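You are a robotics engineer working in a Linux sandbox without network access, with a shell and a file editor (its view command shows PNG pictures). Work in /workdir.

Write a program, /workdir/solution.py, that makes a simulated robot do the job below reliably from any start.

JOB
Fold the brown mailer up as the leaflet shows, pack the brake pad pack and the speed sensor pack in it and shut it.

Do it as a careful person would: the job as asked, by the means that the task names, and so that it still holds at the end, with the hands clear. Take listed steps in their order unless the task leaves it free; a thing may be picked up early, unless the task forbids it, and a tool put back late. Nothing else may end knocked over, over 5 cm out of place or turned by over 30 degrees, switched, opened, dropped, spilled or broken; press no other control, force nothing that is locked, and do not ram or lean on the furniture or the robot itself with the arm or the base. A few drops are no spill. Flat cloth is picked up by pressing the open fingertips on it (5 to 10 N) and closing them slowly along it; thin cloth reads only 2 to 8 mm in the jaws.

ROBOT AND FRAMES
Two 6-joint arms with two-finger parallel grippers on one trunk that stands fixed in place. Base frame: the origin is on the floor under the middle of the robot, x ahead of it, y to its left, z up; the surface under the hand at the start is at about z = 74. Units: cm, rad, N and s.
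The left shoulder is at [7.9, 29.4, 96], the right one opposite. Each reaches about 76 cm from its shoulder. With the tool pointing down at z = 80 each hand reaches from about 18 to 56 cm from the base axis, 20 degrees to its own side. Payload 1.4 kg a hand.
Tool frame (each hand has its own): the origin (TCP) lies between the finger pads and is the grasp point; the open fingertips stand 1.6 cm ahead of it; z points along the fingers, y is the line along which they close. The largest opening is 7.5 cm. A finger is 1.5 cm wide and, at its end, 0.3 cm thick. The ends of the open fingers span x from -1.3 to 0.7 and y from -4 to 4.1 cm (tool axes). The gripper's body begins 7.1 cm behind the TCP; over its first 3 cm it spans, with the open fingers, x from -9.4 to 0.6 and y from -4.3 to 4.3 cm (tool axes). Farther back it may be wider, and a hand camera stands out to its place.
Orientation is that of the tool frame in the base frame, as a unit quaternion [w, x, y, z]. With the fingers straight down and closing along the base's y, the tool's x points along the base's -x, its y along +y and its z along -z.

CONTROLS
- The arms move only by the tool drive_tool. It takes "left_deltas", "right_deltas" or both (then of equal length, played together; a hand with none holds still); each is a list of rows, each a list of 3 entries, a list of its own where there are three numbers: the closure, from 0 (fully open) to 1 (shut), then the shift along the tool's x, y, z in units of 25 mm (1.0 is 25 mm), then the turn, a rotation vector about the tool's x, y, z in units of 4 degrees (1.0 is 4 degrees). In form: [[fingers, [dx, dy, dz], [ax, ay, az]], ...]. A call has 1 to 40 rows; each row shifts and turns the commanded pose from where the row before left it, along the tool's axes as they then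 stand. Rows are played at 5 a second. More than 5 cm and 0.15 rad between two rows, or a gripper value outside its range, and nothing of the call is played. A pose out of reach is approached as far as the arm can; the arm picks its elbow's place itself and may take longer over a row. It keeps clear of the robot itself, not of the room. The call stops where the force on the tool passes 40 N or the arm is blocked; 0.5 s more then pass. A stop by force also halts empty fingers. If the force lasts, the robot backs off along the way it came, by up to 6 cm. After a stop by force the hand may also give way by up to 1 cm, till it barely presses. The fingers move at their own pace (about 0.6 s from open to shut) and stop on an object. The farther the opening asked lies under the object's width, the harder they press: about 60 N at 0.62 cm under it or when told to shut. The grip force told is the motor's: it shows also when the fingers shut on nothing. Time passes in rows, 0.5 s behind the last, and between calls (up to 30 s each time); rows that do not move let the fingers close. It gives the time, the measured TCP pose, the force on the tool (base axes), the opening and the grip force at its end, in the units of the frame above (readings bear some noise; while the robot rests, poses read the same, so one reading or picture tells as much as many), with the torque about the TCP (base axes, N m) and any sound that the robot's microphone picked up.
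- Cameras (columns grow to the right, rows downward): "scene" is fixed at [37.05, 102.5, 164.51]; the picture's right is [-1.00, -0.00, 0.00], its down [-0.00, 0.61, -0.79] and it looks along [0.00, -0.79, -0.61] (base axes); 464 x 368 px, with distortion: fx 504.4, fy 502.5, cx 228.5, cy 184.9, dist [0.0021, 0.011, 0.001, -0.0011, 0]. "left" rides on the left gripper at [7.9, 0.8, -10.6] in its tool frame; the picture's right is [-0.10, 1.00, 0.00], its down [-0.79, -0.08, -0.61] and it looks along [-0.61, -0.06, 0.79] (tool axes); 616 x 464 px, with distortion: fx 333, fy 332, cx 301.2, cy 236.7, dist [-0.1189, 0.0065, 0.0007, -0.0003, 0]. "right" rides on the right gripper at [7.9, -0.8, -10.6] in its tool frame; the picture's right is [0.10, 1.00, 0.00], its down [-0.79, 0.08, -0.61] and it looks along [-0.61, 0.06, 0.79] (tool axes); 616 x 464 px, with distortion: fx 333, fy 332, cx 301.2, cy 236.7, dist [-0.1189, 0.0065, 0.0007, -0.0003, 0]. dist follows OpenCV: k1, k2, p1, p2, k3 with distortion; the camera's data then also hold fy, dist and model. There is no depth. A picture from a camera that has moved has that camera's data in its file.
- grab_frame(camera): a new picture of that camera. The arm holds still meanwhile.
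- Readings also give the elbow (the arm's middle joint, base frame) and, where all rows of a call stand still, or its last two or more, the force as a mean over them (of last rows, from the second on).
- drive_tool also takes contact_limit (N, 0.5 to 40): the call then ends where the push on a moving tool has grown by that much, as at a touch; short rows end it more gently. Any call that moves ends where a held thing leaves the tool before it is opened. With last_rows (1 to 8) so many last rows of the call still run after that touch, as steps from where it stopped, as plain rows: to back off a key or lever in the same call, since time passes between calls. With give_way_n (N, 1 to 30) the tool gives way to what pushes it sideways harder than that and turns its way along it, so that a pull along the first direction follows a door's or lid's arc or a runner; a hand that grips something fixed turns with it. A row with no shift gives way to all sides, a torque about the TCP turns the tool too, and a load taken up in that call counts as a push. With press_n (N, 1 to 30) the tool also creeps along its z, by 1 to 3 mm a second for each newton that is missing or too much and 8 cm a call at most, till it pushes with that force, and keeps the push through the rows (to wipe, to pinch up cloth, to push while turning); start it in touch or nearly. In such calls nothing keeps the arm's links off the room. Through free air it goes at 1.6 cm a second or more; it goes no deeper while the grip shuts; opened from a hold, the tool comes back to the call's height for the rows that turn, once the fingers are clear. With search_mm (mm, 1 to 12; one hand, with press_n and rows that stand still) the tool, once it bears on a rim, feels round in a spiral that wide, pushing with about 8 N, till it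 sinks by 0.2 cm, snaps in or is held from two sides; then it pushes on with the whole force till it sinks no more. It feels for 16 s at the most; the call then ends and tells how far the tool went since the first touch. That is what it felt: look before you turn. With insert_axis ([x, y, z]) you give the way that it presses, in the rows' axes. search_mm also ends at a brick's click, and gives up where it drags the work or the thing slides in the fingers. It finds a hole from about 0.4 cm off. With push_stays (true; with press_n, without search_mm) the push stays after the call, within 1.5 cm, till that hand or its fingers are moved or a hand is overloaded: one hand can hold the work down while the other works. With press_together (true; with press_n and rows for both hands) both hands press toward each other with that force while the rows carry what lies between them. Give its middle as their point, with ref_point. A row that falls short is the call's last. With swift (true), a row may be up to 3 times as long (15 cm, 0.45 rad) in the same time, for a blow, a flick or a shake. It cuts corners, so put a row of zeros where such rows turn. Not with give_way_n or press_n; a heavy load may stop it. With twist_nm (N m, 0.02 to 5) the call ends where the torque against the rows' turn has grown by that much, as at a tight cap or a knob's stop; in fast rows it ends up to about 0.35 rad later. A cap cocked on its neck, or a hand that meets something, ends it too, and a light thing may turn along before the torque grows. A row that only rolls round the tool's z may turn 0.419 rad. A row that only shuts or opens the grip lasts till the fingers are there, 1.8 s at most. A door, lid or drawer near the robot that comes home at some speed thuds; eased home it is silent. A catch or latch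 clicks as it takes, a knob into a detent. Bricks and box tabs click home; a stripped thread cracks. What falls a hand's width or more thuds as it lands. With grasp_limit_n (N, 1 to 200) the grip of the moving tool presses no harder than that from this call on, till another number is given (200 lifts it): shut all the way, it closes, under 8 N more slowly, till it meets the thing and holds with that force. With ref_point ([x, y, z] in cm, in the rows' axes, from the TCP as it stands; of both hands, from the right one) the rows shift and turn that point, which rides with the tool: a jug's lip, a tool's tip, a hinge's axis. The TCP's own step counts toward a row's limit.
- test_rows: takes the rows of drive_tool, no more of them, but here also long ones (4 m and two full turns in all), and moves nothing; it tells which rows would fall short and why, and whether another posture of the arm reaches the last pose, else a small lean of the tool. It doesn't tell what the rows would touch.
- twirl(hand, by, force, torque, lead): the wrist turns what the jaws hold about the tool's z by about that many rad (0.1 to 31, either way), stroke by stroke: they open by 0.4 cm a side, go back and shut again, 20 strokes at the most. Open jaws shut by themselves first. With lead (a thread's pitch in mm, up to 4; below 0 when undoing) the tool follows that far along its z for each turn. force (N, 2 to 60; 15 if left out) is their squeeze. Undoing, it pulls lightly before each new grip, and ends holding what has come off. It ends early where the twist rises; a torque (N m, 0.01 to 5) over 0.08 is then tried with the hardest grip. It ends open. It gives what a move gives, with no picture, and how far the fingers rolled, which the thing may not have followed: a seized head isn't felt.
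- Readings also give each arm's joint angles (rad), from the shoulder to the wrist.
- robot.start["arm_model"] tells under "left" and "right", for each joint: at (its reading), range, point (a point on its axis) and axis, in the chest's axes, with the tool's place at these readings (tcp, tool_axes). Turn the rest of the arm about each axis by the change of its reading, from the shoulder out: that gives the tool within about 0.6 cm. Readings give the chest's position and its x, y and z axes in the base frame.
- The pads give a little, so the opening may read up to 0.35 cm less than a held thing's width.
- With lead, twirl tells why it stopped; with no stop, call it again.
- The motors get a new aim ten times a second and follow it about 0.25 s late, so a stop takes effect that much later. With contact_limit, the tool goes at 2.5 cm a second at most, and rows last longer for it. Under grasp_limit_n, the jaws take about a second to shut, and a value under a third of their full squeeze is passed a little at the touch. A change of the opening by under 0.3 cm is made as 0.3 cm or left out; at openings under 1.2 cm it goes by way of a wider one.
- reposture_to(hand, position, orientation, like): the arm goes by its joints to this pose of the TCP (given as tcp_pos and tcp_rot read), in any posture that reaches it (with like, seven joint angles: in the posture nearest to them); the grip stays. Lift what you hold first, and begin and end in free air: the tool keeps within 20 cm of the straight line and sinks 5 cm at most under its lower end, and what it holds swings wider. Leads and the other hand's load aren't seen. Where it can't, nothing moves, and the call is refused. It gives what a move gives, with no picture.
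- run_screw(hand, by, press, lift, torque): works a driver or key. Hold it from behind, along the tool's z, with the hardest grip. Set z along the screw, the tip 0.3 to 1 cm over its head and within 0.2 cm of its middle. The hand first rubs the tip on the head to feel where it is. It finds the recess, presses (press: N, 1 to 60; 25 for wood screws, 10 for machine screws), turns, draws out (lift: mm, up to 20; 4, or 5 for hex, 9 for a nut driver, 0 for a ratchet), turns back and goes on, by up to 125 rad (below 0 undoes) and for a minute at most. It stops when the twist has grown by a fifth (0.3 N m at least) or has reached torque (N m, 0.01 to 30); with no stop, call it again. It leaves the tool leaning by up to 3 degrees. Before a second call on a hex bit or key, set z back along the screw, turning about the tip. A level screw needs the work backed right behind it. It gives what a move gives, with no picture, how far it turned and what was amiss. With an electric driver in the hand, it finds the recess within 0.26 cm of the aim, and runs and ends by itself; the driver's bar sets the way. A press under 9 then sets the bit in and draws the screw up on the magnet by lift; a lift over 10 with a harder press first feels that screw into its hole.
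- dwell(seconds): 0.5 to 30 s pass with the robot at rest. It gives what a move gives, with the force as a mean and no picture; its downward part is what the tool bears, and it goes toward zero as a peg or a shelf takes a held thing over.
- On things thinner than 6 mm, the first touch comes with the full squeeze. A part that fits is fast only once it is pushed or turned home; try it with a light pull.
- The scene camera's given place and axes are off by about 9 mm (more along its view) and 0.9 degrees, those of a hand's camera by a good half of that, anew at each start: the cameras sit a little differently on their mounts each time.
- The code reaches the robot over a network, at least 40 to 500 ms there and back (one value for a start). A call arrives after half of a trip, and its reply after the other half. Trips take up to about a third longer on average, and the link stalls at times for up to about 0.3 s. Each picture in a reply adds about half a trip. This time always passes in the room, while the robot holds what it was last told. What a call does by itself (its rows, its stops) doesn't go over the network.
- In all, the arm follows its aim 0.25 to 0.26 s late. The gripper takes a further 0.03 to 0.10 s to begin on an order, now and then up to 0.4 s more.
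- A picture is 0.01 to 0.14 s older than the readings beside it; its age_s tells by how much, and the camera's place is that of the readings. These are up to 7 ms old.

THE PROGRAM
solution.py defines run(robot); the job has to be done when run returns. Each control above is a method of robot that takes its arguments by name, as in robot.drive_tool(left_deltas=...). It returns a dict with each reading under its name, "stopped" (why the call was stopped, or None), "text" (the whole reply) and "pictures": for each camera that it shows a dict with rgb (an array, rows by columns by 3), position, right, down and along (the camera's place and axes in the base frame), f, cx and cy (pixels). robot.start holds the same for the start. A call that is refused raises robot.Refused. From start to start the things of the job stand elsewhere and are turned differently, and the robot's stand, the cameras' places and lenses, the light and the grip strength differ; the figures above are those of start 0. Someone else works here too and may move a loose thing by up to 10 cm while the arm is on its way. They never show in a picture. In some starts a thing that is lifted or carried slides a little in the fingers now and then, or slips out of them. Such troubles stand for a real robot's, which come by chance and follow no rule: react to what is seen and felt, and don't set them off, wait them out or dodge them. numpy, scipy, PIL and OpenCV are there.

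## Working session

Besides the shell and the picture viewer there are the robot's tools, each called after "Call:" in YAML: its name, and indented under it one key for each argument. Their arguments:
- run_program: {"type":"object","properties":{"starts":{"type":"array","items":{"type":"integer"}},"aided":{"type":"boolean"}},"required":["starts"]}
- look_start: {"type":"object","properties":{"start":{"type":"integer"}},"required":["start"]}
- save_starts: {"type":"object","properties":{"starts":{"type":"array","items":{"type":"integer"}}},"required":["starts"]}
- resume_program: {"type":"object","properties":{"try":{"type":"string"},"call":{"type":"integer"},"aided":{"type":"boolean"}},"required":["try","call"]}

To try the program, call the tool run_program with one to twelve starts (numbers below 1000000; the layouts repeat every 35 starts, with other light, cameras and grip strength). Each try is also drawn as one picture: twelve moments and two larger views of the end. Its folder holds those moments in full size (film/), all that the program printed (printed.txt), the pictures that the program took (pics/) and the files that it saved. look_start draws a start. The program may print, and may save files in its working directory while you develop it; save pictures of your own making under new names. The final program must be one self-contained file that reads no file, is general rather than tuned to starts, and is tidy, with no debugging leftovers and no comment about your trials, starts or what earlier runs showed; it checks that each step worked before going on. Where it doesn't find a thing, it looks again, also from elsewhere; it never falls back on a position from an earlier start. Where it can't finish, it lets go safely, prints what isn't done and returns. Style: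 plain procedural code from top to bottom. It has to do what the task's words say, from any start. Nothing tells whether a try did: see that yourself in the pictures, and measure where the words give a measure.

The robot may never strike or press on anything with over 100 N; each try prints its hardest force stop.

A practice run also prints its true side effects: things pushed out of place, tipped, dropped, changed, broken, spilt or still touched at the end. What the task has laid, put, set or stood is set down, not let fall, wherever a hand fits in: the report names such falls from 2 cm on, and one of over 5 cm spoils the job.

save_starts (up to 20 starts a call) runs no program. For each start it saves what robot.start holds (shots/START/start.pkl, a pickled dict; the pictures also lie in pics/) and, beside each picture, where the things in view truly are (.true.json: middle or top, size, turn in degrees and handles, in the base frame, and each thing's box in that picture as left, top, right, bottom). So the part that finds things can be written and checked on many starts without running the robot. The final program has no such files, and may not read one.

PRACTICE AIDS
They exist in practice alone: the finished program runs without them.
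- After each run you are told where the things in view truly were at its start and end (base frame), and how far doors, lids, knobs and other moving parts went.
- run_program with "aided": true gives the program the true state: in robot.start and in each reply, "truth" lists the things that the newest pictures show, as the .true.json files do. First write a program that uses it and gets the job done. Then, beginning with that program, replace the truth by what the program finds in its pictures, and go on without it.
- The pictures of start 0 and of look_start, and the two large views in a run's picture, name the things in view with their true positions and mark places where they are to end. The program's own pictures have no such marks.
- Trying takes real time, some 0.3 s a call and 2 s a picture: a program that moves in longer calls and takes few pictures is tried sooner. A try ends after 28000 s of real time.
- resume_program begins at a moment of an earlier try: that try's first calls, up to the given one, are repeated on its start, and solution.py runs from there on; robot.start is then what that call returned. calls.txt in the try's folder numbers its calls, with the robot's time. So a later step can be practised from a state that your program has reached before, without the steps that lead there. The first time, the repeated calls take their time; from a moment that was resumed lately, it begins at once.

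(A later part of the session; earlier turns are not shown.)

```bash
cd /workdir; cat src/f_cam.py
```

```text
# ---------------------------------------------------------------- cameras

def project(view, points):
    d = (np.asarray(points, float) - view["p"]) @ view["R"]
    depth = np.maximum(d[..., 2], 1e-3)
    x, y = d[..., 0] / depth, d[..., 1] / depth
    k1, k2, p1, p2 = view["dist"][:4]
    r2 = np.minimum(x * x + y * y, 2.6)
    k = 1 + k1 * r2 + k2 * r2 * r2
    u = view["f"] * (x * k + 2 * p1 * x * y + p2 * (r2 + 2 * x * x)) + view["cx"]
    v = view["fy"] * (y * k + p1 * (r2 + 2 * y * y) + 2 * p2 * x * y) + view["cy"]
    return np.clip(np.stack([u, v], -1), -1e4, 1e4)


def rays_through(view, uv):
    """The rays through pixels, in the camera's axes."""
    lens = np.array([[view["f"], 0, view["cx"]], [0, view["fy"], view["cy"]], [0, 0, 1.0]])
    flat = cv2.undistortPoints(np.asarray(uv, float).reshape(-1, 1, 2), lens, view["dist"])[:, 0]
    return np.c_[flat, np.ones(len(flat))]


def sample(image, uv, outside=0.0):
    uv = np.asarray(uv, np.float32)
    if not uv.size:
        return uv[..., 0]
    return cv2.remap(image, uv[..., 0], uv[..., 1], cv2.INTER_LINEAR, borderValue=outside).reshape(uv.shape[:-1])


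def mount(hand, errors):
    """The hand camera's place and axes in the tool frame."""
    along = unit([-0.609, -0.059 * SIDE[hand], 0.791])
    R = frame(along, [-0.097 * SIDE[hand], 0.995, 0.0])
    return np.array([7.9, 0.8 * SIDE[hand], -10.6]) + errors[6:9], spin(errors[9:12]) @ R


def camera_pose(view, errors):
    p, R = true_pose(view["hand"], view["q"], view["lag"], errors)
    at, axes = mount(view["hand"], errors)
    return p + R @ at, R @ axes


def arms_in(view):
    """Where the hand's own fingers and the other arm hide things in a picture."""
    hand, other = view["hand"], S[OTHER[view["hand"]]]
    at, axes = mount(hand, S[hand]["errors"])
    p, R = forward(hand, view["q"])
    own = (dict(view, p=p + R @ at, R=R @ axes), *arm_balls(hand, view["q"], view["opening"]), 0.3, LIMBS[:3])
    others = (view, *arm_balls(OTHER[hand], other["q"] + deflection(other["q"], other["errors"]), other["opening"]), 1.0, LIMBS)
    mask, angles = np.zeros(view["light"].shape, np.uint8), np.arange(8) * np.pi / 4
    for eye, centres, radii, margin, limbs in (own, others):
        ring = np.c_[np.cos(angles), np.sin(angles)] @ eye["R"][:, :2].T
        for limb in limbs:
            limb = limb[(centres[limb] - eye["p"]) @ eye["R"][:, 2] > 3]
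            if len(limb):
                uv = project(eye, centres[limb, None] + (radii[limb, None, None] + margin) * ring)
                cv2.fillConvexPoly(mask, cv2.convexHull(uv.reshape(-1, 2).astype(np.int32)), 1)
    return mask


def view_of(hand, picture):
    """A picture as layers: light, yellow and red against the table's white, card, and what no arm hides."""
    arm = S[hand]
    image = np.log(cv2.GaussianBlur(np.asarray(picture["rgb"], np.float32), (0, 0), 0.7) + 8)
    layers = np.stack([image.mean(2), image[..., 1] - image[..., 2], image[..., 0] - image[..., 1]])
    coarse = layers[:, ::4, ::4]
    arm["whites"].append(np.median(coarse[:, coarse[0] >= np.percentile(coarse[0], 85)], axis=1))
    light, yellow, red = layers - np.median(arm["whites"][-15:], axis=0)[:, None, None]
    view = {"hand": hand, "q": arm["q"], "lag": arm["lag"], "opening": arm["opening"], "light": light, "yellow": yellow, "red": red,
            "f": picture["f"], "fy": picture.get("fy", picture["f"]), "cx": picture["cx"], "cy": picture["cy"],
            "dist": np.array(picture.get("dist", [0.0] * 5), float)}
    view["p"], view["R"] = camera_pose(view, arm["errors"])
    view["card"] = np.clip(yellow / 0.3, 0, 1) * ((red > -0.03) & (red < 0.65))
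    view["clear"] = ((arms_in(view) == 0) | (cv2.erode(view["card"], np.ones((3, 3))) > 0.6)).astype(np.float32)
    grid = np.mgrid[4:light.shape[1]:9, 4:light.shape[0]:9].reshape(2, -1).T
    votes = (np.clip(3 * sample(view["card"], grid) - 1.5, -0.5, 0.5)) * sample(view["clear"], grid)
    view["rays"], view["votes"] = rays_through(view, grid[votes != 0]), votes[votes != 0]
    return view


def look(hand):
    reply = S["robot"].grab_frame(camera=hand)
    take_readings(reply)
    return view_of(hand, reply["pictures"][hand])


# ---------------------------------------------------------------- following the mailer in the pictures

def bounds_table():
    """The planes that bound the panels (owner, normal, limit), and points along their edges (owner, place, two normals)."""
    planes, edges = [], []
    for k, panel in enumerate(PANELS.values()):
        planes += [(k, *normal, 0, limit) for normal, limit in zip(panel["normals"], panel["limits"])]
        planes += [(k, 0, 0, 1, 2 * MID), (k, 0, 0, -1, 0)]
        for a, b, normal in zip(panel["corners"], np.roll(panel["corners"], -1, 0), panel["normals"]):
            count = int(np.linalg.norm(b - a) / 0.7)
            edges += [(k, *(a + (b - a) * (i + 0.5) / count), MID + face * MID, *normal, 0, 0, 0, face) for i in range(count) for face in (1, -1)]
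    return np.array(planes), np.array(edges)


PLANES, EDGES = bounds_table()
LINEAGE = np.eye(len(PANELS))
for _index, _panel in enumerate(PANELS.values()):
    if _panel["parent"]:
        LINEAGE[_index] += LINEAGE[list(PANELS).index(_panel["parent"])]
FOLDS = slice(3, 3 + len(PANELS))
ERRORS = {hand: slice(FOLDS.stop + k * len(ERROR_MEAN), FOLDS.stop + (k + 1) * len(ERROR_MEAN)) for k, hand in enumerate(HANDS)}
# How far joints and camera may be off in one picture alone.
JITTER = np.r_[0.001 + 0.6 * BACKLASH, [0.05] * 3, [0.001] * 3]


def placed(box, folds):
    """The panels' turns and shifts in the base frame."""
    origin, B = box_frame(box)
    places = list(folded(folds).values())[1:]
    return B @ np.array([R for R, _ in places]), origin + np.array([t for _, t in places]) @ B.T


def first_hits(eye, rays, R, t):
    """Which panel each ray from the eye meets first (-1: none), and at what multiple of its length."""
    owner = PLANES[:, 0].astype(int)
    normals = np.einsum("pij,pj->pi", R[owner], PLANES[:, 1:4])
    slope = (normals @ rays.T + 1e-12).astype(np.float32)
    at = (PLANES[:, 4] + ((t[owner] - eye) * normals).sum(1)).astype(np.float32)[:, None] / slope
    spans = [(np.where(slope[owner == k] < 0, at[owner == k], 0).max(0), np.where(slope[owner == k] < 0, 1e9, at[owner == k]).min(0)) for k in range(len(R))]
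    depth = np.array([np.where(enter < leave, enter, 1e9) for enter, leave in spans])
    return np.where(depth.min(0) < 1e9, depth.argmin(0), -1), depth.min(0)


def seen_edges(view, R, t):
    """The points of the panels' edges that should show in a picture."""
    owner = EDGES[:, 0].astype(int)
    points, side, face = np.einsum("nij,nkj->kni", R[owner], EDGES[:, 1:].reshape(-1, 3, 3))
    points = points + t[owner]
    rays, along, uv = points - view["p"], np.cross(side, face), project(view, points)
    out = np.cross(along, rays)
    keep = ((side * rays).sum(1) * (face * rays).sum(1) < 0) & (np.linalg.norm(out, axis=1) > 0.3 * np.linalg.norm(rays, axis=1))
    keep &= (rays @ view["R"][:, 2] > 3) & (sample(view["clear"], uv) > 0.9)
    out *= (np.sign((out * (side + face)).sum(1)) / np.linalg.norm(out, axis=1))[:, None]
    owner, points, rays, along, uv, out = [a[keep] for a in (owner, points, rays, along, uv, out)]
    pixel = rays @ view["R"][:, 2:] / view["f"]
    inside = first_hits(view["p"], rays - 0.7 * pixel * out, R, t)[0]
    outside, beyond = first_hits(view["p"], rays + (3 * pixel + 0.1) * out, R, t)
    level = (np.abs((R[outside, :, 2] * R[owner, :, 2]).sum(1)) > 0.9) & (np.abs(((points - t[outside]) * R[outside, :, 2]).sum(1) - MID) < 0.6)
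    keep = (inside == owner) & ((outside < 0) | (~level & ((beyond - 1) * np.linalg.norm(rays, axis=1) > -0.8)))
    across = (project(view, points + 0.01 * along) - uv)[:, ::-1] * [1, -1]
    across /= np.linalg.norm(across, axis=1)[:, None]
    gain = ((project(view, points + 0.01 * out) - uv) * across).sum(1)[:, None] / 0.01
    edges = dict(owner=owner, points=points, uv=uv, across=across * np.sign(gain), pull=out * np.abs(gain), rim=outside < 0)
    return {key: value[keep] for key, value in edges.items()}


def find_edges(view, edges, span):
    """How many pixels off its place each edge is found within a span, and how plain it is (0 to 1)."""
    steps = np.linspace(-1, 1, 33) * np.reshape(span, (-1, 1))
    half = np.maximum(1.5, np.reshape(span, (-1, 1)) / 16)
    inner, outer = [edges["uv"][:, None] + (steps + shift)[..., None] * edges["across"][:, None] for shift in (-half, half)]
    card, clear = sample(view["card"], inner), sample(view["clear"], 2 * outer - inner) * sample(view["clear"], inner)
    rim = card - sample(view["card"], outer)
    shade = np.abs(sample(view["light"], inner) - sample(view["light"], outer)) * card * sample(view["card"], outer)
    plain = np.where(edges["rim"][:, None], rim, np.tanh(shade / 0.25)) * clear
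    best = (plain * np.exp(-np.linspace(-1, 1, 33) ** 2)).argmax(1)[:, None]
    top, steps = np.take_along_axis(plain, best, 1), np.broadcast_to(steps, plain.shape)
    weight = np.maximum(plain - 0.6 * top, 1e-9) * (np.abs(steps - np.take_along_axis(steps, best, 1)) < 1.6 * half)
    return (weight * steps).sum(1) / weight.sum(1), np.clip(top[:, 0], 0, 1)


def likeness(views, box, folds, fine=True):
    """How well a state of the mailer explains some pictures."""
    R, t = placed(box, folds)
    total = 0.0
    for view in views:
        pick = slice(None, None, 1 if fine else 4)
        total += view["votes"][pick] @ (first_hits(view["p"], view["rays"][pick] @ view["R"].T, R, t)[0] >= 0)
        if fine:
            total += (find_edges(view, seen_edges(view, R, t), 2.5)[1] - 0.4).sum()
    return total


def belief():
    return np.r_[S["box"], [S["folds"][name] for name in PANELS], S["left"]["errors"], S["right"]["errors"]]


def believe(x, spread):
    S.update(box=x[:3].copy(), folds=dict(zip(PANELS, np.maximum(x[FOLDS], 0))), spread=spread)
    for hand in HANDS:
        S[hand]["errors"] = x[ERRORS[hand]].copy()


def slopes(view, errors, edges, box, R, t):
    """How the edges move in a picture with the mailer's pose, its folds and the arm's errors."""
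    pull, points = edges["pull"], edges["points"]
    if "slopes" not in view:
        moved = [camera_pose(view, errors + 1e-4 * e) for e in np.eye(len(errors))]
        view["slopes"] = np.array([np.r_[p - view["p"], unspin(axes @ view["R"].T)] for p, axes in moved]).T / 1e-4
    hinges = t + np.einsum("kij,kj->ki", R, [panel["crease"] for panel in PANELS.values()])
    axes = np.einsum("kij,kj->ki", R, [panel["axis"] for panel in PANELS.values()])
    by_fold = np.einsum("nki,ki->nk", np.cross(points[:, None] - hinges, pull[:, None]), axes) * LINEAGE[edges["owner"]]
    by_heading = np.cross(points - box_frame(box)[0], pull)[:, 2]
    return np.c_[pull[:, :2], np.radians(np.c_[by_heading, by_fold])], -np.c_[pull, np.cross(points - view["p"], pull)] @ view["slopes"]


def fit(views, start, spread):
    """Fits the mailer and the arms' errors to the edges in some pictures, from a belief and its spread.

    Gives the new belief, its spread, and the share of the mailer's outline that was found in its place.
    """
    size = len(start)
    prior = np.diag(np.r_[np.zeros(size), np.tile(JITTER, len(views))] ** 2)
    prior[:size, :size] = spread
    weights, change = np.linalg.inv(prior), np.zeros(len(prior))
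    for shrink in (1, 0.55, 0.3, 0.15, 0.07, 0, 0):
        x = start + change[:size]
        R, t = placed(x[:3], dict(zip(PANELS, x[FOLDS])))
        rows = []
        for k, view in enumerate(views):
            own = slice(size + len(JITTER) * k, size + len(JITTER) * (k + 1))
            errors = x[ERRORS[view["hand"]]].copy()
            errors[:len(JITTER)] += change[own]
            view["p"], view["R"] = camera_pose(view, errors)
            edges = seen_edges(view, R, t)
            J = np.zeros((len(edges["rim"]), len(prior)))
            J[:, :FOLDS.stop], by_error = slopes(view, errors, edges, x[:3], R, t)
            J[:, ERRORS[view["hand"]]], J[:, own] = by_error, by_error[:, :len(JITTER)]
            span = np.maximum(shrink * np.minimum(2.5 * np.sqrt(((J @ prior) * J).sum(1)), 60), 3.5)
            off, plain = find_edges(view, edges, span)
            noise = np.hypot(np.maximum(0.7, span / 4), 0.06 * np.linalg.norm(edges["pull"], axis=1)) * np.where(edges["rim"], 1, 1.8)
            rows.append(np.c_[off, noise, (plain > 0.3) & (edges["rim"] | (span < 8)), edges["rim"], J])
        rows = np.concatenate(rows)
        (off, noise, used, rim), J = rows[:, :4].T, rows[:, 4:]
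        step = np.zeros(len(prior))
        for _ in range(4):
            w = used / (noise ** 2 + (off - J @ step) ** 2) / 4
            information = J.T @ (J * w[:, None]) + weights
            step = np.linalg.solve(information, J.T @ (w * off) - weights @ change)
        change += step
    found = (rim * used * (np.abs(off - J @ step) < 2 * noise)).sum()
    return start + change[:size], np.linalg.inv(information)[:size, :size], found / (rim.sum() + 10)


def loosened(stir, worked=()):
    """The belief's spread after the mailer may have been stirred, and some creases have been worked."""
    bends = [10.0 if name in worked else 0.2 if name == "base" else stir * min(0.4 + S["folds"][name] / 8, 3) for name in PANELS]
    more = np.diag(np.r_[stir * np.array([0.7, 0.7, 2.5]), bends, np.zeros(2 * len(ERROR_MEAN))] ** 2)
    return S["spread"] + more + 1e-9 * np.eye(len(more))


def searched(views, x):
    """The belief with the mailer wherever, near its last place, it covers the most card in some pictures."""
    x, folds = x.copy(), dict(zip(PANELS, x[FOLDS]))
    for step, reach in ((np.array([3.5, 3.5, 15]), (4, 4, 2)), (np.array([1.2, 1.2, 5]), (2, 2, 2))):
        boxes = x[:3] + step * (np.array(list(np.ndindex(*[2 * n + 1 for n in reach]))) - reach)
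        x[:3] = max(boxes, key=lambda box: likeness(views, box, folds, fine=False))
    return x


def track(views, worked=None, stir=1.0):
    """Updates the belief from some pictures; each crease that was worked is sought among some angles. Says whether they fit."""
    worked = worked or {}
    start, spread = belief(), loosened(stir, worked)
    for lost in (False, True):
        if lost:
            for view in views:
                view["p"], view["R"] = camera_pose(view, S[view["hand"]]["errors"])
            start, spread = searched(views, start), loosened(2.0, worked)
        x, after, share = fit(views, start, spread)
        if worked:
            folds = dict(zip(PANELS, x[FOLDS]))
            for name, angles in worked.items():
                folds[name] = max([folds[name], *angles], key=lambda angle: likeness(views, x[:3], dict(folds, **{name: angle})))
            x, after, share = fit(views, np.r_[x[:3], list(folds.values()), start[FOLDS.stop:]], spread)
        S["share"] = share
        if share > 0.6:
            believe(x, after)
            return True
    return False


FINGER_ENDS = np.array([[0.45, -3.9, TIP], [0.45, 3.9, TIP]])


def fit_fingers(hand, views):
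    """Corrects the camera's place on a hand by where the open fingers end in its pictures, in which only they stay dark."""
    def ends_at(errors):
        return project(dict(views[0], **dict(zip("pR", mount(hand, errors)))), FINGER_ENDS).ravel()

    gray, ends = np.exp(np.percentile([view["light"] for view in views], 75, axis=0)).astype(np.float32), []
    for u, v in ends_at(ERROR_MEAN).reshape(2, 2).astype(int):
        patch = cv2.resize(gray[v - 55:v + 75, u - 55:u + 55], None, fx=4, fy=4)
        ground, finger = np.percentile(patch, [70, 4])
        mask = cv2.morphologyEx((patch < finger + 0.45 * (ground - finger)).astype(np.uint8), cv2.MORPH_OPEN, np.ones((9, 9)))
        _, labels, stats, _ = cv2.connectedComponentsWithStats(mask)
        rows, columns = np.nonzero(labels == 1 + stats[1:, 4].argmax())
        ends += [u - 55.5 + (columns[rows < rows.min() + 10].mean() + 0.5) / 4, v - 55.5 + rows.min() / 4]
    errors, spread, J = S[hand]["errors"], S["spread"], np.zeros((4, len(S["spread"])))
    J[:, ERRORS[hand]] = np.array([ends_at(errors + 1e-4 * e) - ends_at(errors) for e in np.eye(len(errors))]).T / 1e-4
    gain = spread @ J.T @ np.linalg.inv(J @ spread @ J.T + 0.6 ** 2 * np.eye(4))
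    believe(belief() + gain @ (ends - ends_at(errors)), spread - gain @ J @ spread)
```

```bash
cd /workdir; cat src/g_steps.py; cat src/h_more.py
```

```text
# ---------------------------------------------------------------- strokes

ALL = tuple(PANELS)
LIMIT = 118.0


def grips(inward, pitches, best=0.0):
    """Tool axes, in a flat panel's frame, that take it by its faces; with what each costs."""
    z = np.r_[inward, 0.0]
    return [(turn("z", p) @ frame(z, flip * np.cross(UP, z)), abs(p - best) / 150) for p in pitches for flip in (1, -1)]


def shifted(options, shifts):
    """Each of the options at each of some shifts (x, y, z, cost)."""
    return [(R, cost + shift[3], np.array(shift[:3], float)) for R, cost in options for shift in shifts]


def riding(name, point, folds, **more):
    """A stop that rides on a panel."""
    R, t = folded(dict(S["folds"], **folds))[name]
    return stop(R @ np.asarray(point, float) + t, R, folds=folds, **more)


def press(plan, force=15.0):
    """Sets a closed hand on its spot and keeps it pressing there."""
    way = in_room(plan, [stop([0, 0, 4]), stop([0, 0, 1.1], exact=0.25), stop([0, 0, 0.3], step=0.3),
                         stop([0, 0, 0.3], force=[0, 0, -force])])
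    travel(plan["hand"], way[0])
    if not move(plan["hand"], way[1:]):
        raise Hitch("the hold on the mailer was stopped")


def let_go(hand, back=5.0, opening=None):
    """Takes the load off a hand, opens it if asked, and draws it back along its fingers and upward."""
    tip, R = pose_of(hand)
    move(hand, [stop(tip, R, S[hand]["asked"])])
    if opening:
        jaws(hand, opening, 3)
    away = -R[:, 2] if opening else unit(UP - R[:, 2])
    move(hand, [stop(tip + back * away, R, S[hand]["asked"], step=2)])


def rest_stop(hand):
    R = turn("z", -15 * SIDE[hand]) @ DOWN
    return stop([27, 30 * SIDE[hand], 96], R, JAW)


def withdraw(hands=HANDS):
    for hand in hands:
        if np.linalg.norm(pose_of(hand)[0] - rest_stop(hand)["tip"]) > 3:
            travel(hand, rest_stop(hand))


def wait(seconds):
    take_readings(S["robot"].dwell(seconds=seconds))


def front_lift_way():
    """One pad presses against the front wall's edge and takes it up, about the back crease."""
    inward, gape = np.array([0, 1.0, 0]), 3.2
    edge, across = np.array([0, -11.37, 0]), inward * np.cos(0.2) + UP * np.sin(0.2)
    pad, more = edge + gape / 2 * across, dict(opening=gape, grip=ALL, under=("back", "base"))
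    way = [stop(pad - 0.9 * inward + 3 * UP, **more), stop(pad - 0.6 * inward + 0.7 * UP, exact=0.12, **more),
           stop(pad - 0.6 * inward, step=0.3, **more), stop(pad - 0.6 * inward, force=-6 * UP, pause=0.2, **more),
           stop(pad, force=6 * inward - 4 * UP, step=0.2, pause=0.5, **more), stop(pad, force=12 * inward - 3 * UP, pause=0.5, **more)]
    for angle, push, lift in ((4, 12, 0.5), (8, 12, 1), (13, 12, 1.6), (20, 12, 2), (30, 12, 2), (41, 12, 2), (52, 12, 2),
                              (40, 6, 1), (28, 0, 0)):
        folds = {"base": angle, "back": angle, "front": 4.3 * lift}
        force = turn("x", -angle) @ [0, push, lift]
        way.append(stop(on_panel("front", edge, dict(FLAT, **folds)) + pad - edge, force=force, step=0.4 + angle / 80, folds=folds, **more))
        if push == 12:
            way[-1].update(pause=0.2, near=2.0)
    way.append(stop(way[-1]["tip"] - 2 * inward + UP, folds=folds, **more))
    return way, straddles(across, range(-30, 31, 10))


FRONT_GRIP = [0, -7.8, MID]


def on_front(base, back, front, down=0.0, ahead=0.0, **more):
    """The stop of a hand that grips the front wall."""
    folds = {"base": base, "back": back, "front": front}
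    more = dict(dict(grip=ALL, under=("back", "base"), step=1.2), **more)
    return riding("front", FRONT_GRIP, folds, force=turn("x", -base) @ [0, 0, ahead] - down * UP, **more)


def walls_way(raised):
    """The raised front wall is gripped, swung over the back crease and back, and then folded over its own."""
    R, folds = turn("x", -35), {"base": raised, "back": raised}
    middle = on_panel("front", [0, -9.6, MID], dict(FLAT, **folds))
    more = dict(opening=5.0, under=("back", "base"), folds=folds)
    reach = [stop(middle - 4 * R[:, 1], R, **more), stop(middle + 1.8 * R[:, 1], R, exact=0.15, grip=ALL, **more)]
    held = [on_front(a, a, f, ahead=3) for a, f in ((20, 15), (40, 5), (60, 0))] + [on_front(78, 78, 0, down=10, ahead=3)]
    over = [on_front(a, a, 0, down=12, ahead=3) for a in (92, 106, LIMIT)]
    back = [on_front(100, 100, 0, 8), on_front(82, 82, 0, 4), on_front(66, 66, 0, 2), on_front(45, 66, 5), on_front(22, 66, 20),
            on_front(0, 66, 45, 4)] + [on_front(0, 66, a, 6) for a in (70, 95, LIMIT)]
    return reach, held, over, back


def raise_walls():
    lift, straddling = front_lift_way()
    reach, held, over, back = walls_way(18)
    spots = [(x, 8.2, 0, abs(abs(x) - 3) / 30) for x in (-5, -3, 3, 5)]
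    plan = choose(reach + held + over + back, shifted(grips([0, 1], range(-40, 41, 10)), [(x, 0, 0, abs(x) / 30) for x in (-3, 0, 3)]),
                  holding_way(reach + held), holds(spots))
    hand, holder = plan["hand"], plan["other"]
    first = choose(lift, shifted(straddling, [(holder["shift"][0], 0, 0, 0)]), holding_way(lift),
                   [(holder["axes"], 0, holder["shift"])], hands=[hand])
    press(holder, 20)
    lift = in_room(first, lift)
    travel(hand, lift[0])
    if not move(hand, lift[1:]):
        raise Hitch('the pad slipped')
    observe('lifted')
    reach = in_room(plan, walls_way(S["folds"]["back"])[0])
    travel(hand, reach[0])
    move(hand, reach[1:])
    jaws(hand, 0, 4)
    move(hand, in_room(plan, held))
    peek('held')
    S["folds"].update(held[-1]["folds"])
    let_go(OTHER[hand])
    withdraw([OTHER[hand]])
    move(hand, in_room(plan, over))
    peek('over')
    wait(15)
    move(hand, in_room(plan, back))
    peek('front')
    wait(15)
    move(hand, in_room(plan, [on_front(0, 66, 92, 4), on_front(0, 66, 68)]))
    return plan


def follow(plan, way):
    """The chosen hand comes to the start of a way and goes it."""
    travel(plan["hand"], in_room(plan, way)[0])
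    observe(cams=(plan["hand"],), quiet=True)
    return move(plan["hand"], in_room(plan, way)[1:])


def pushing(name, spot, angle, force=0.0, **more):
    """The stop of a closed fingertip on a panel's outer face."""
    s = riding(name, np.r_[spot, -0.35], {name: angle})
    return stop(s["tip"], force=force * s["R"][:, 2], folds={name: angle}, touch=(name,), **dict(dict(step=1.2), **more))


def overbend(name, side):
    """A fingertip presses the front or the back wall far over, so that it springs back upright."""
    end, now = (1 if name == "back" else -1), S["folds"][name]
    spot = [5.0 * side, 10.5 * end + 0.3]
    first, out = pushing(name, spot, now)["tip"], np.array([0, end, 0.0])
    lead = {name: max(now, 70)}
    way = [stop(first + 12 * out + 6 * UP, folds=lead), stop(first + 5 * out + UP, folds=lead), stop(first + 1.2 * out, folds=lead, touch=(name,))]
    way += [pushing(name, spot, a, f, step=0.8) for a, f in ((78, 3), (95, 5), (110, 6), (125, 6), (138, 7))]
    way.append(pushing(name, spot, 150, 13, pause=12))
    way += [pushing(name, spot, a) for a in (135, 115, 98, 84)]
    way.append(stop(way[-1]["tip"] + 5 * out + 2 * UP, folds={name: 85}))
    spots = [(side * x, -end * y, 0, abs(x - 12) / 30) for x in (8, 12, 14, 17) for y in (0, 3.5)]
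    under = [dict(s, under=["base"] + [panel + mark for panel in ("outer", "top", "inner") for mark in "+-"]) for s in way]
    way = [dict(s, sway=0.0) for s in way]
    plan = choose(way, pokes(-out, range(-60, 61, 20), (25, 35, 45, 55), 40), holding_way(under), holds(spots))
    press(plan["other"], 22)
    follow(plan, way)
    S["folds"][name] = 87
    let_go(plan["other"]["hand"])
    withdraw()


def over_front(front, height, **more):
    return riding("front", [0, FRONT_GRIP[1] - height, MID], {"front": front}, grip=("front",), **more)


def carry_way(goal):
    front, start = S["folds"]["front"], S["box"]
    way = [over_front(front, 6, opening=4), over_front(front, 0, opening=4, exact=0.15), over_front(front, 0, rows=4, pause=0.2)]
    way += [over_front(front, 0.3, box=start + (goal - start) * t) for t in np.linspace(0, 1, 7)]
    return way + [over_front(front, 0, box=goal, exact=0.15), over_front(front, 0, box=goal, opening=4, pause=0.2),
                  over_front(front, 6, box=goal, opening=4)]


def carry_box(goal):
    """Takes the front wall and slides the mailer to another place and heading, in as many grips as it needs."""
    options = shifted(grips([0, 1], range(-40, 41, 10)), [(x, 0, 0, abs(x) / 30) for x in (-4, 0, 4)])
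    for _ in range(6):
        change = np.r_[goal[:2] - S["box"][:2], wrap(goal[2] - S["box"][2])]
        if np.linalg.norm(change * [1, 1, 0.2]) < 1.5:
            return withdraw()
        for share in (1, 0.7, 0.5, 0.3):
            way = carry_way(S["box"] + share * change)
            if any(option["score"] > 0.3 for hand in HANDS for option in rate(hand, way, options, 1)):
                break
        plan = choose(way, options)
        withdraw([OTHER[plan["hand"]]])
        follow(plan, way)
        S["box"] = way[-1]["box"]
        observe()


UPRIGHT = 88.0


def hold_stop(front=UPRIGHT, down=12.0, **more):
    return over_front(front, 0, force=-down * UP, **more)


def release():
    """The hand that holds the front wall lets it spring back gently and goes away."""
    hold = S.pop("hold", None)
    if hold:
        rest = hold["rest"]
        move(hold["hand"], in_room(hold, [hold_stop(rest + 2, 0), over_front(rest + 2, 0, opening=4, pause=0.2), over_front(rest, 6, opening=4)]))
        S["folds"]["front"] = rest
    withdraw()


def while_held(way, options, side):
    """Plans a way for one hand while the other holds the front wall upright, and has it take that hold."""
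    hold = S.get("hold")
    holding = [dict(hold_stop(), folds=s.get("folds", {})) for s in way]
    if hold:
        try:
            return choose(way, options, holding, [(hold["axes"], 0, hold["shift"])], hands=[OTHER[hold["hand"]]])
        except Hitch:
            release()
    rest = S["folds"]["front"]
    reach = [over_front(rest, 6, opening=4), over_front(rest, 0, opening=4, exact=0.15), over_front(rest, 0, rows=4, pause=0.2)]
    choices = shifted(grips([0, 1], range(-40, 41, 10), -25 * side), [(-side * x, 0, 0, (6 - x) / 20) for x in (6, 3)])
    plan = choose(way, options, holding + reach, choices)
    S["hold"] = dict(plan["other"], rest=rest)
    follow(plan["other"], reach + [hold_stop(rest), hold_stop()])
    S["folds"]["front"] = UPRIGHT
    return plan


def fold_ear(name):
    """A fingertip pushes an ear round into the box, so far that it springs back square."""
    side, end = (1 if "+" in name else -1), (1 if "back" in name else -1)
    now = S["folds"][name]

    def at(angle, force=0.0, **more):
        s = pushing(name, [12.4 * side, (7.8 if end > 0 else 8.6) * end], angle, force * (0.3 + angle / 230))
        return dict(s, R=turn("z", -side * end * 0.3 * (angle - 90)), **more)

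    behind, away = at(now - 34, folds={}, touch=()), np.array([side, 0.4 * end, 0.7])
    way = [dict(behind, tip=behind["tip"] + d * away) for d in (6, 3, 0)] + [at(a, 2.2 + 0.4 * end) for a in np.linspace(now + 10, 160 + 4 * end, 7)]
    way[3]["grip"] = way[4]["grip"] = (name,)
    way[-1]["pause"] = 3.0
    way += [at(125), at(100), at(78, folds={name: 90})]
    way.append(dict(way[-1], tip=way[-1]["tip"] + [5 * side, 0, 4]))
    follow(while_held(way, pokes([-side, 0], range(-60, 61, 20), (15, 25, 35, 45, 55), 40), side), way)
    S["folds"][name] = 90


def flap_stop(side, x, z, tilt, opening, angles, push=(0, 0), **more):
    """A stop, by its outer fingertip, of a hand that leans out over a side flap and closes across it."""
    mark = "+" if side > 0 else "-"
    R, names = turn("y", tilt * side), [name + mark for name in ("outer", "top", "inner")]
    folds = dict(zip(names, angles))
    for ear in ("front ear" + mark, "back ear" + mark):
        folds[ear] = max(S["folds"][ear], angles[0])
        names += [ear] * (angles[0] > 80)
    return stop([x * side, 0, z] - R[:, 0] * side * opening / 2, R, opening, [push[0] * side, 0, push[1]], folds=folds, grip=names, **more)


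def on_arc(angle, radius, below):
    """The place beside a straight side flap, at a distance from its crease."""
    a = np.radians(angle)
    return 9.32 + radius * np.cos(a) + below * np.sin(a), MID + radius * np.sin(a) - below * np.cos(a)


def on_ear(side, back, out=0.0, down=0.0, **more):
    name = "back ear" + ("+" if side > 0 else "-")
    return riding(name, [side * (11.3 + out), 8.7 + out, MID], {"back": back}, force=[0, 0, -down, 0, -0.035 * side * down, 0], grip=(name,), sway=0.03, **more)


def on_wall(side, out=0.0, down=0.0, **more):
    names = [name + ("+" if side > 0 else "-") for name in ("outer", "top", "inner", "front ear", "back ear")]
    return stop([8.98 * side, -0.5 * out, 3 + out], force=[0, 0, -down, 0, -0.02 * side * down, 0], grip=names, sway=0.03, **more)


def raise_side(side):
    """The box is lifted for a finger to get under a side flap, which it then swings up."""
    def wedge(x, z, angle, force=0.0, **more):
        a = np.radians(angle)
        return flap_stop(side, x, z, 52, 0, (angle, 0, 0), push=(-force * np.sin(a), force * np.cos(a)), **more)

    under = [wedge(26, 4, 0), wedge(23, 1.2, 0), wedge(18.8, 1.2, 0, exact=0.3)]
    swing = [wedge(*at, step=1) for at in ((17, 3.2, 35, 2), (14.5, 4, 52, 3), (12, 4.4, 66, 4))]
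    swing += [wedge(10.2, 4.6, 83, 5, step=1, pause=2), wedge(12, 4.4, 66), wedge(15, 4, 52), wedge(23, 5, 50)]
    plan = while_held(under + swing, straddles([1, 0, 0], range(-40, 41, 10)), side)
    hold = S["hold"]
    follow(plan, under[:2])
    move(hold["hand"], in_room(hold, [hold_stop(down=0), hold_stop(down=0, box=np.r_[S["box"], 4.5])]))
    move(plan["hand"], in_room(plan, under[2:]))
    move(hold["hand"], in_room(hold, [hold_stop(down=0, exact=0.15), hold_stop()]))
    S['box']=peek('down')[0]
    move(plan["hand"], in_room(plan, swing))


def roll_side(side):
    """One finger pushes the outer wall upright while the other takes the inner wall over its top and down."""
    rest = S["folds"]["outer" + ("+" if side > 0 else "-")]
    lead = [flap_stop(side, x, z, 58, w, angles, push=(-f, 0), step=1) for x, z, w, angles, f in (
        (23, 5, 0, (rest, 0, 0), 0), (16, 3.5, 0, (max(rest, 48), 0, 0), 0), (13, 3.5, 0, (55, 0, 0), 0.5), (13, 3.5, 7.2, (82, 10, 5), 1))]
    roll = [flap_stop(side, x, z, tilt, w, angles, push=(-f, -d), step=0.8, exact=0.3, mend=2.0) for x, z, tilt, w, angles, f, d in (
        (11.3, 3.3, 58, 7, (90, 20, 12), 1, 0), (9.7, 3.0, 57, 6.5, (90, 35, 20), 1.5, 0.5), (9.6, 3.0, 45, 5.8, (90, 60, 20), 2, 1),
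        (9.6, 3.0, 32, 5.1, (90, 85, 20), 2.5, 1), (9.55, 2.8, 16, 4.3, (90, 95, 35), 2.5, 1), (9.5, 2.3, 2, 3.3, (90, 95, 55), 2.5, 1))]
    pinch, seat = [[flap_stop(side, 9.5, z, 0, w, (90, 90, 90), push=(-2, -down), step=0.3, pause=0.4) for z, w, down in part] for part in (
        ((2.4, 2.5, 0), (2.7, 1.9, -2), (3.0, 1.4, -3), (3.0, 1.05, -1)), ((2.4, 1.05, 4), (2.0, 0.9, 8), (1.8, 0.9, 12)))]
    release()
    back = S["folds"]["back"]
    way = [dict(s, folds=dict(s["folds"], back=max(back, 86)), sway=0.02) for s in lead + roll + seat]
    options = straddles([1, 0, 0], range(-40, 41, 10))
    first = S["folds"]["inner" + ("-" if side > 0 else "+")] < 60
    if first:
        reach = [on_ear(-side, back, 5, opening=3.5), on_ear(-side, back, opening=3.5, exact=0.15), on_ear(-side, back, rows=4, pause=0.2)]
        plan = choose(way, options, [on_ear(-side, 88, down=14)] * len(way) + reach,
                      shifted(grips([0, -1], [side * p for p in range(25, 61, 5)], side * 45), [(0, 0, 0, 0)]))
        follow(plan["other"], reach + [on_ear(-side, back, down=6), on_ear(-side, 76, down=14)])
    else:
        reach = [on_wall(-side, 6, opening=4), on_wall(-side, opening=4, exact=0.15), on_wall(-side, rows=4, pause=0.2)]
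        plan = choose(way, options, [on_wall(-side, down=14)] * len(way) + reach, options)
        follow(plan["other"], reach + [on_wall(-side, down=14)])
    hand, holder = plan["hand"], plan["other"]["hand"]
    follow(plan, lead)
    observe('lead')
    if first:
        move(holder, in_room(plan["other"], [on_ear(-side, 87, down=14)]))
    for s in in_room(plan, roll + pinch):
        move(hand, [s]); peek(cams=(hand,))
    S["clicks"] = 0
    for s in in_room(plan, seat):
        if not S["clicks"]:
            move(hand, [s]); peek(cams=(hand,))
    let_go(hand, 7, opening=3.5)
    let_go(holder, 7, opening=3.5)
    withdraw()
```

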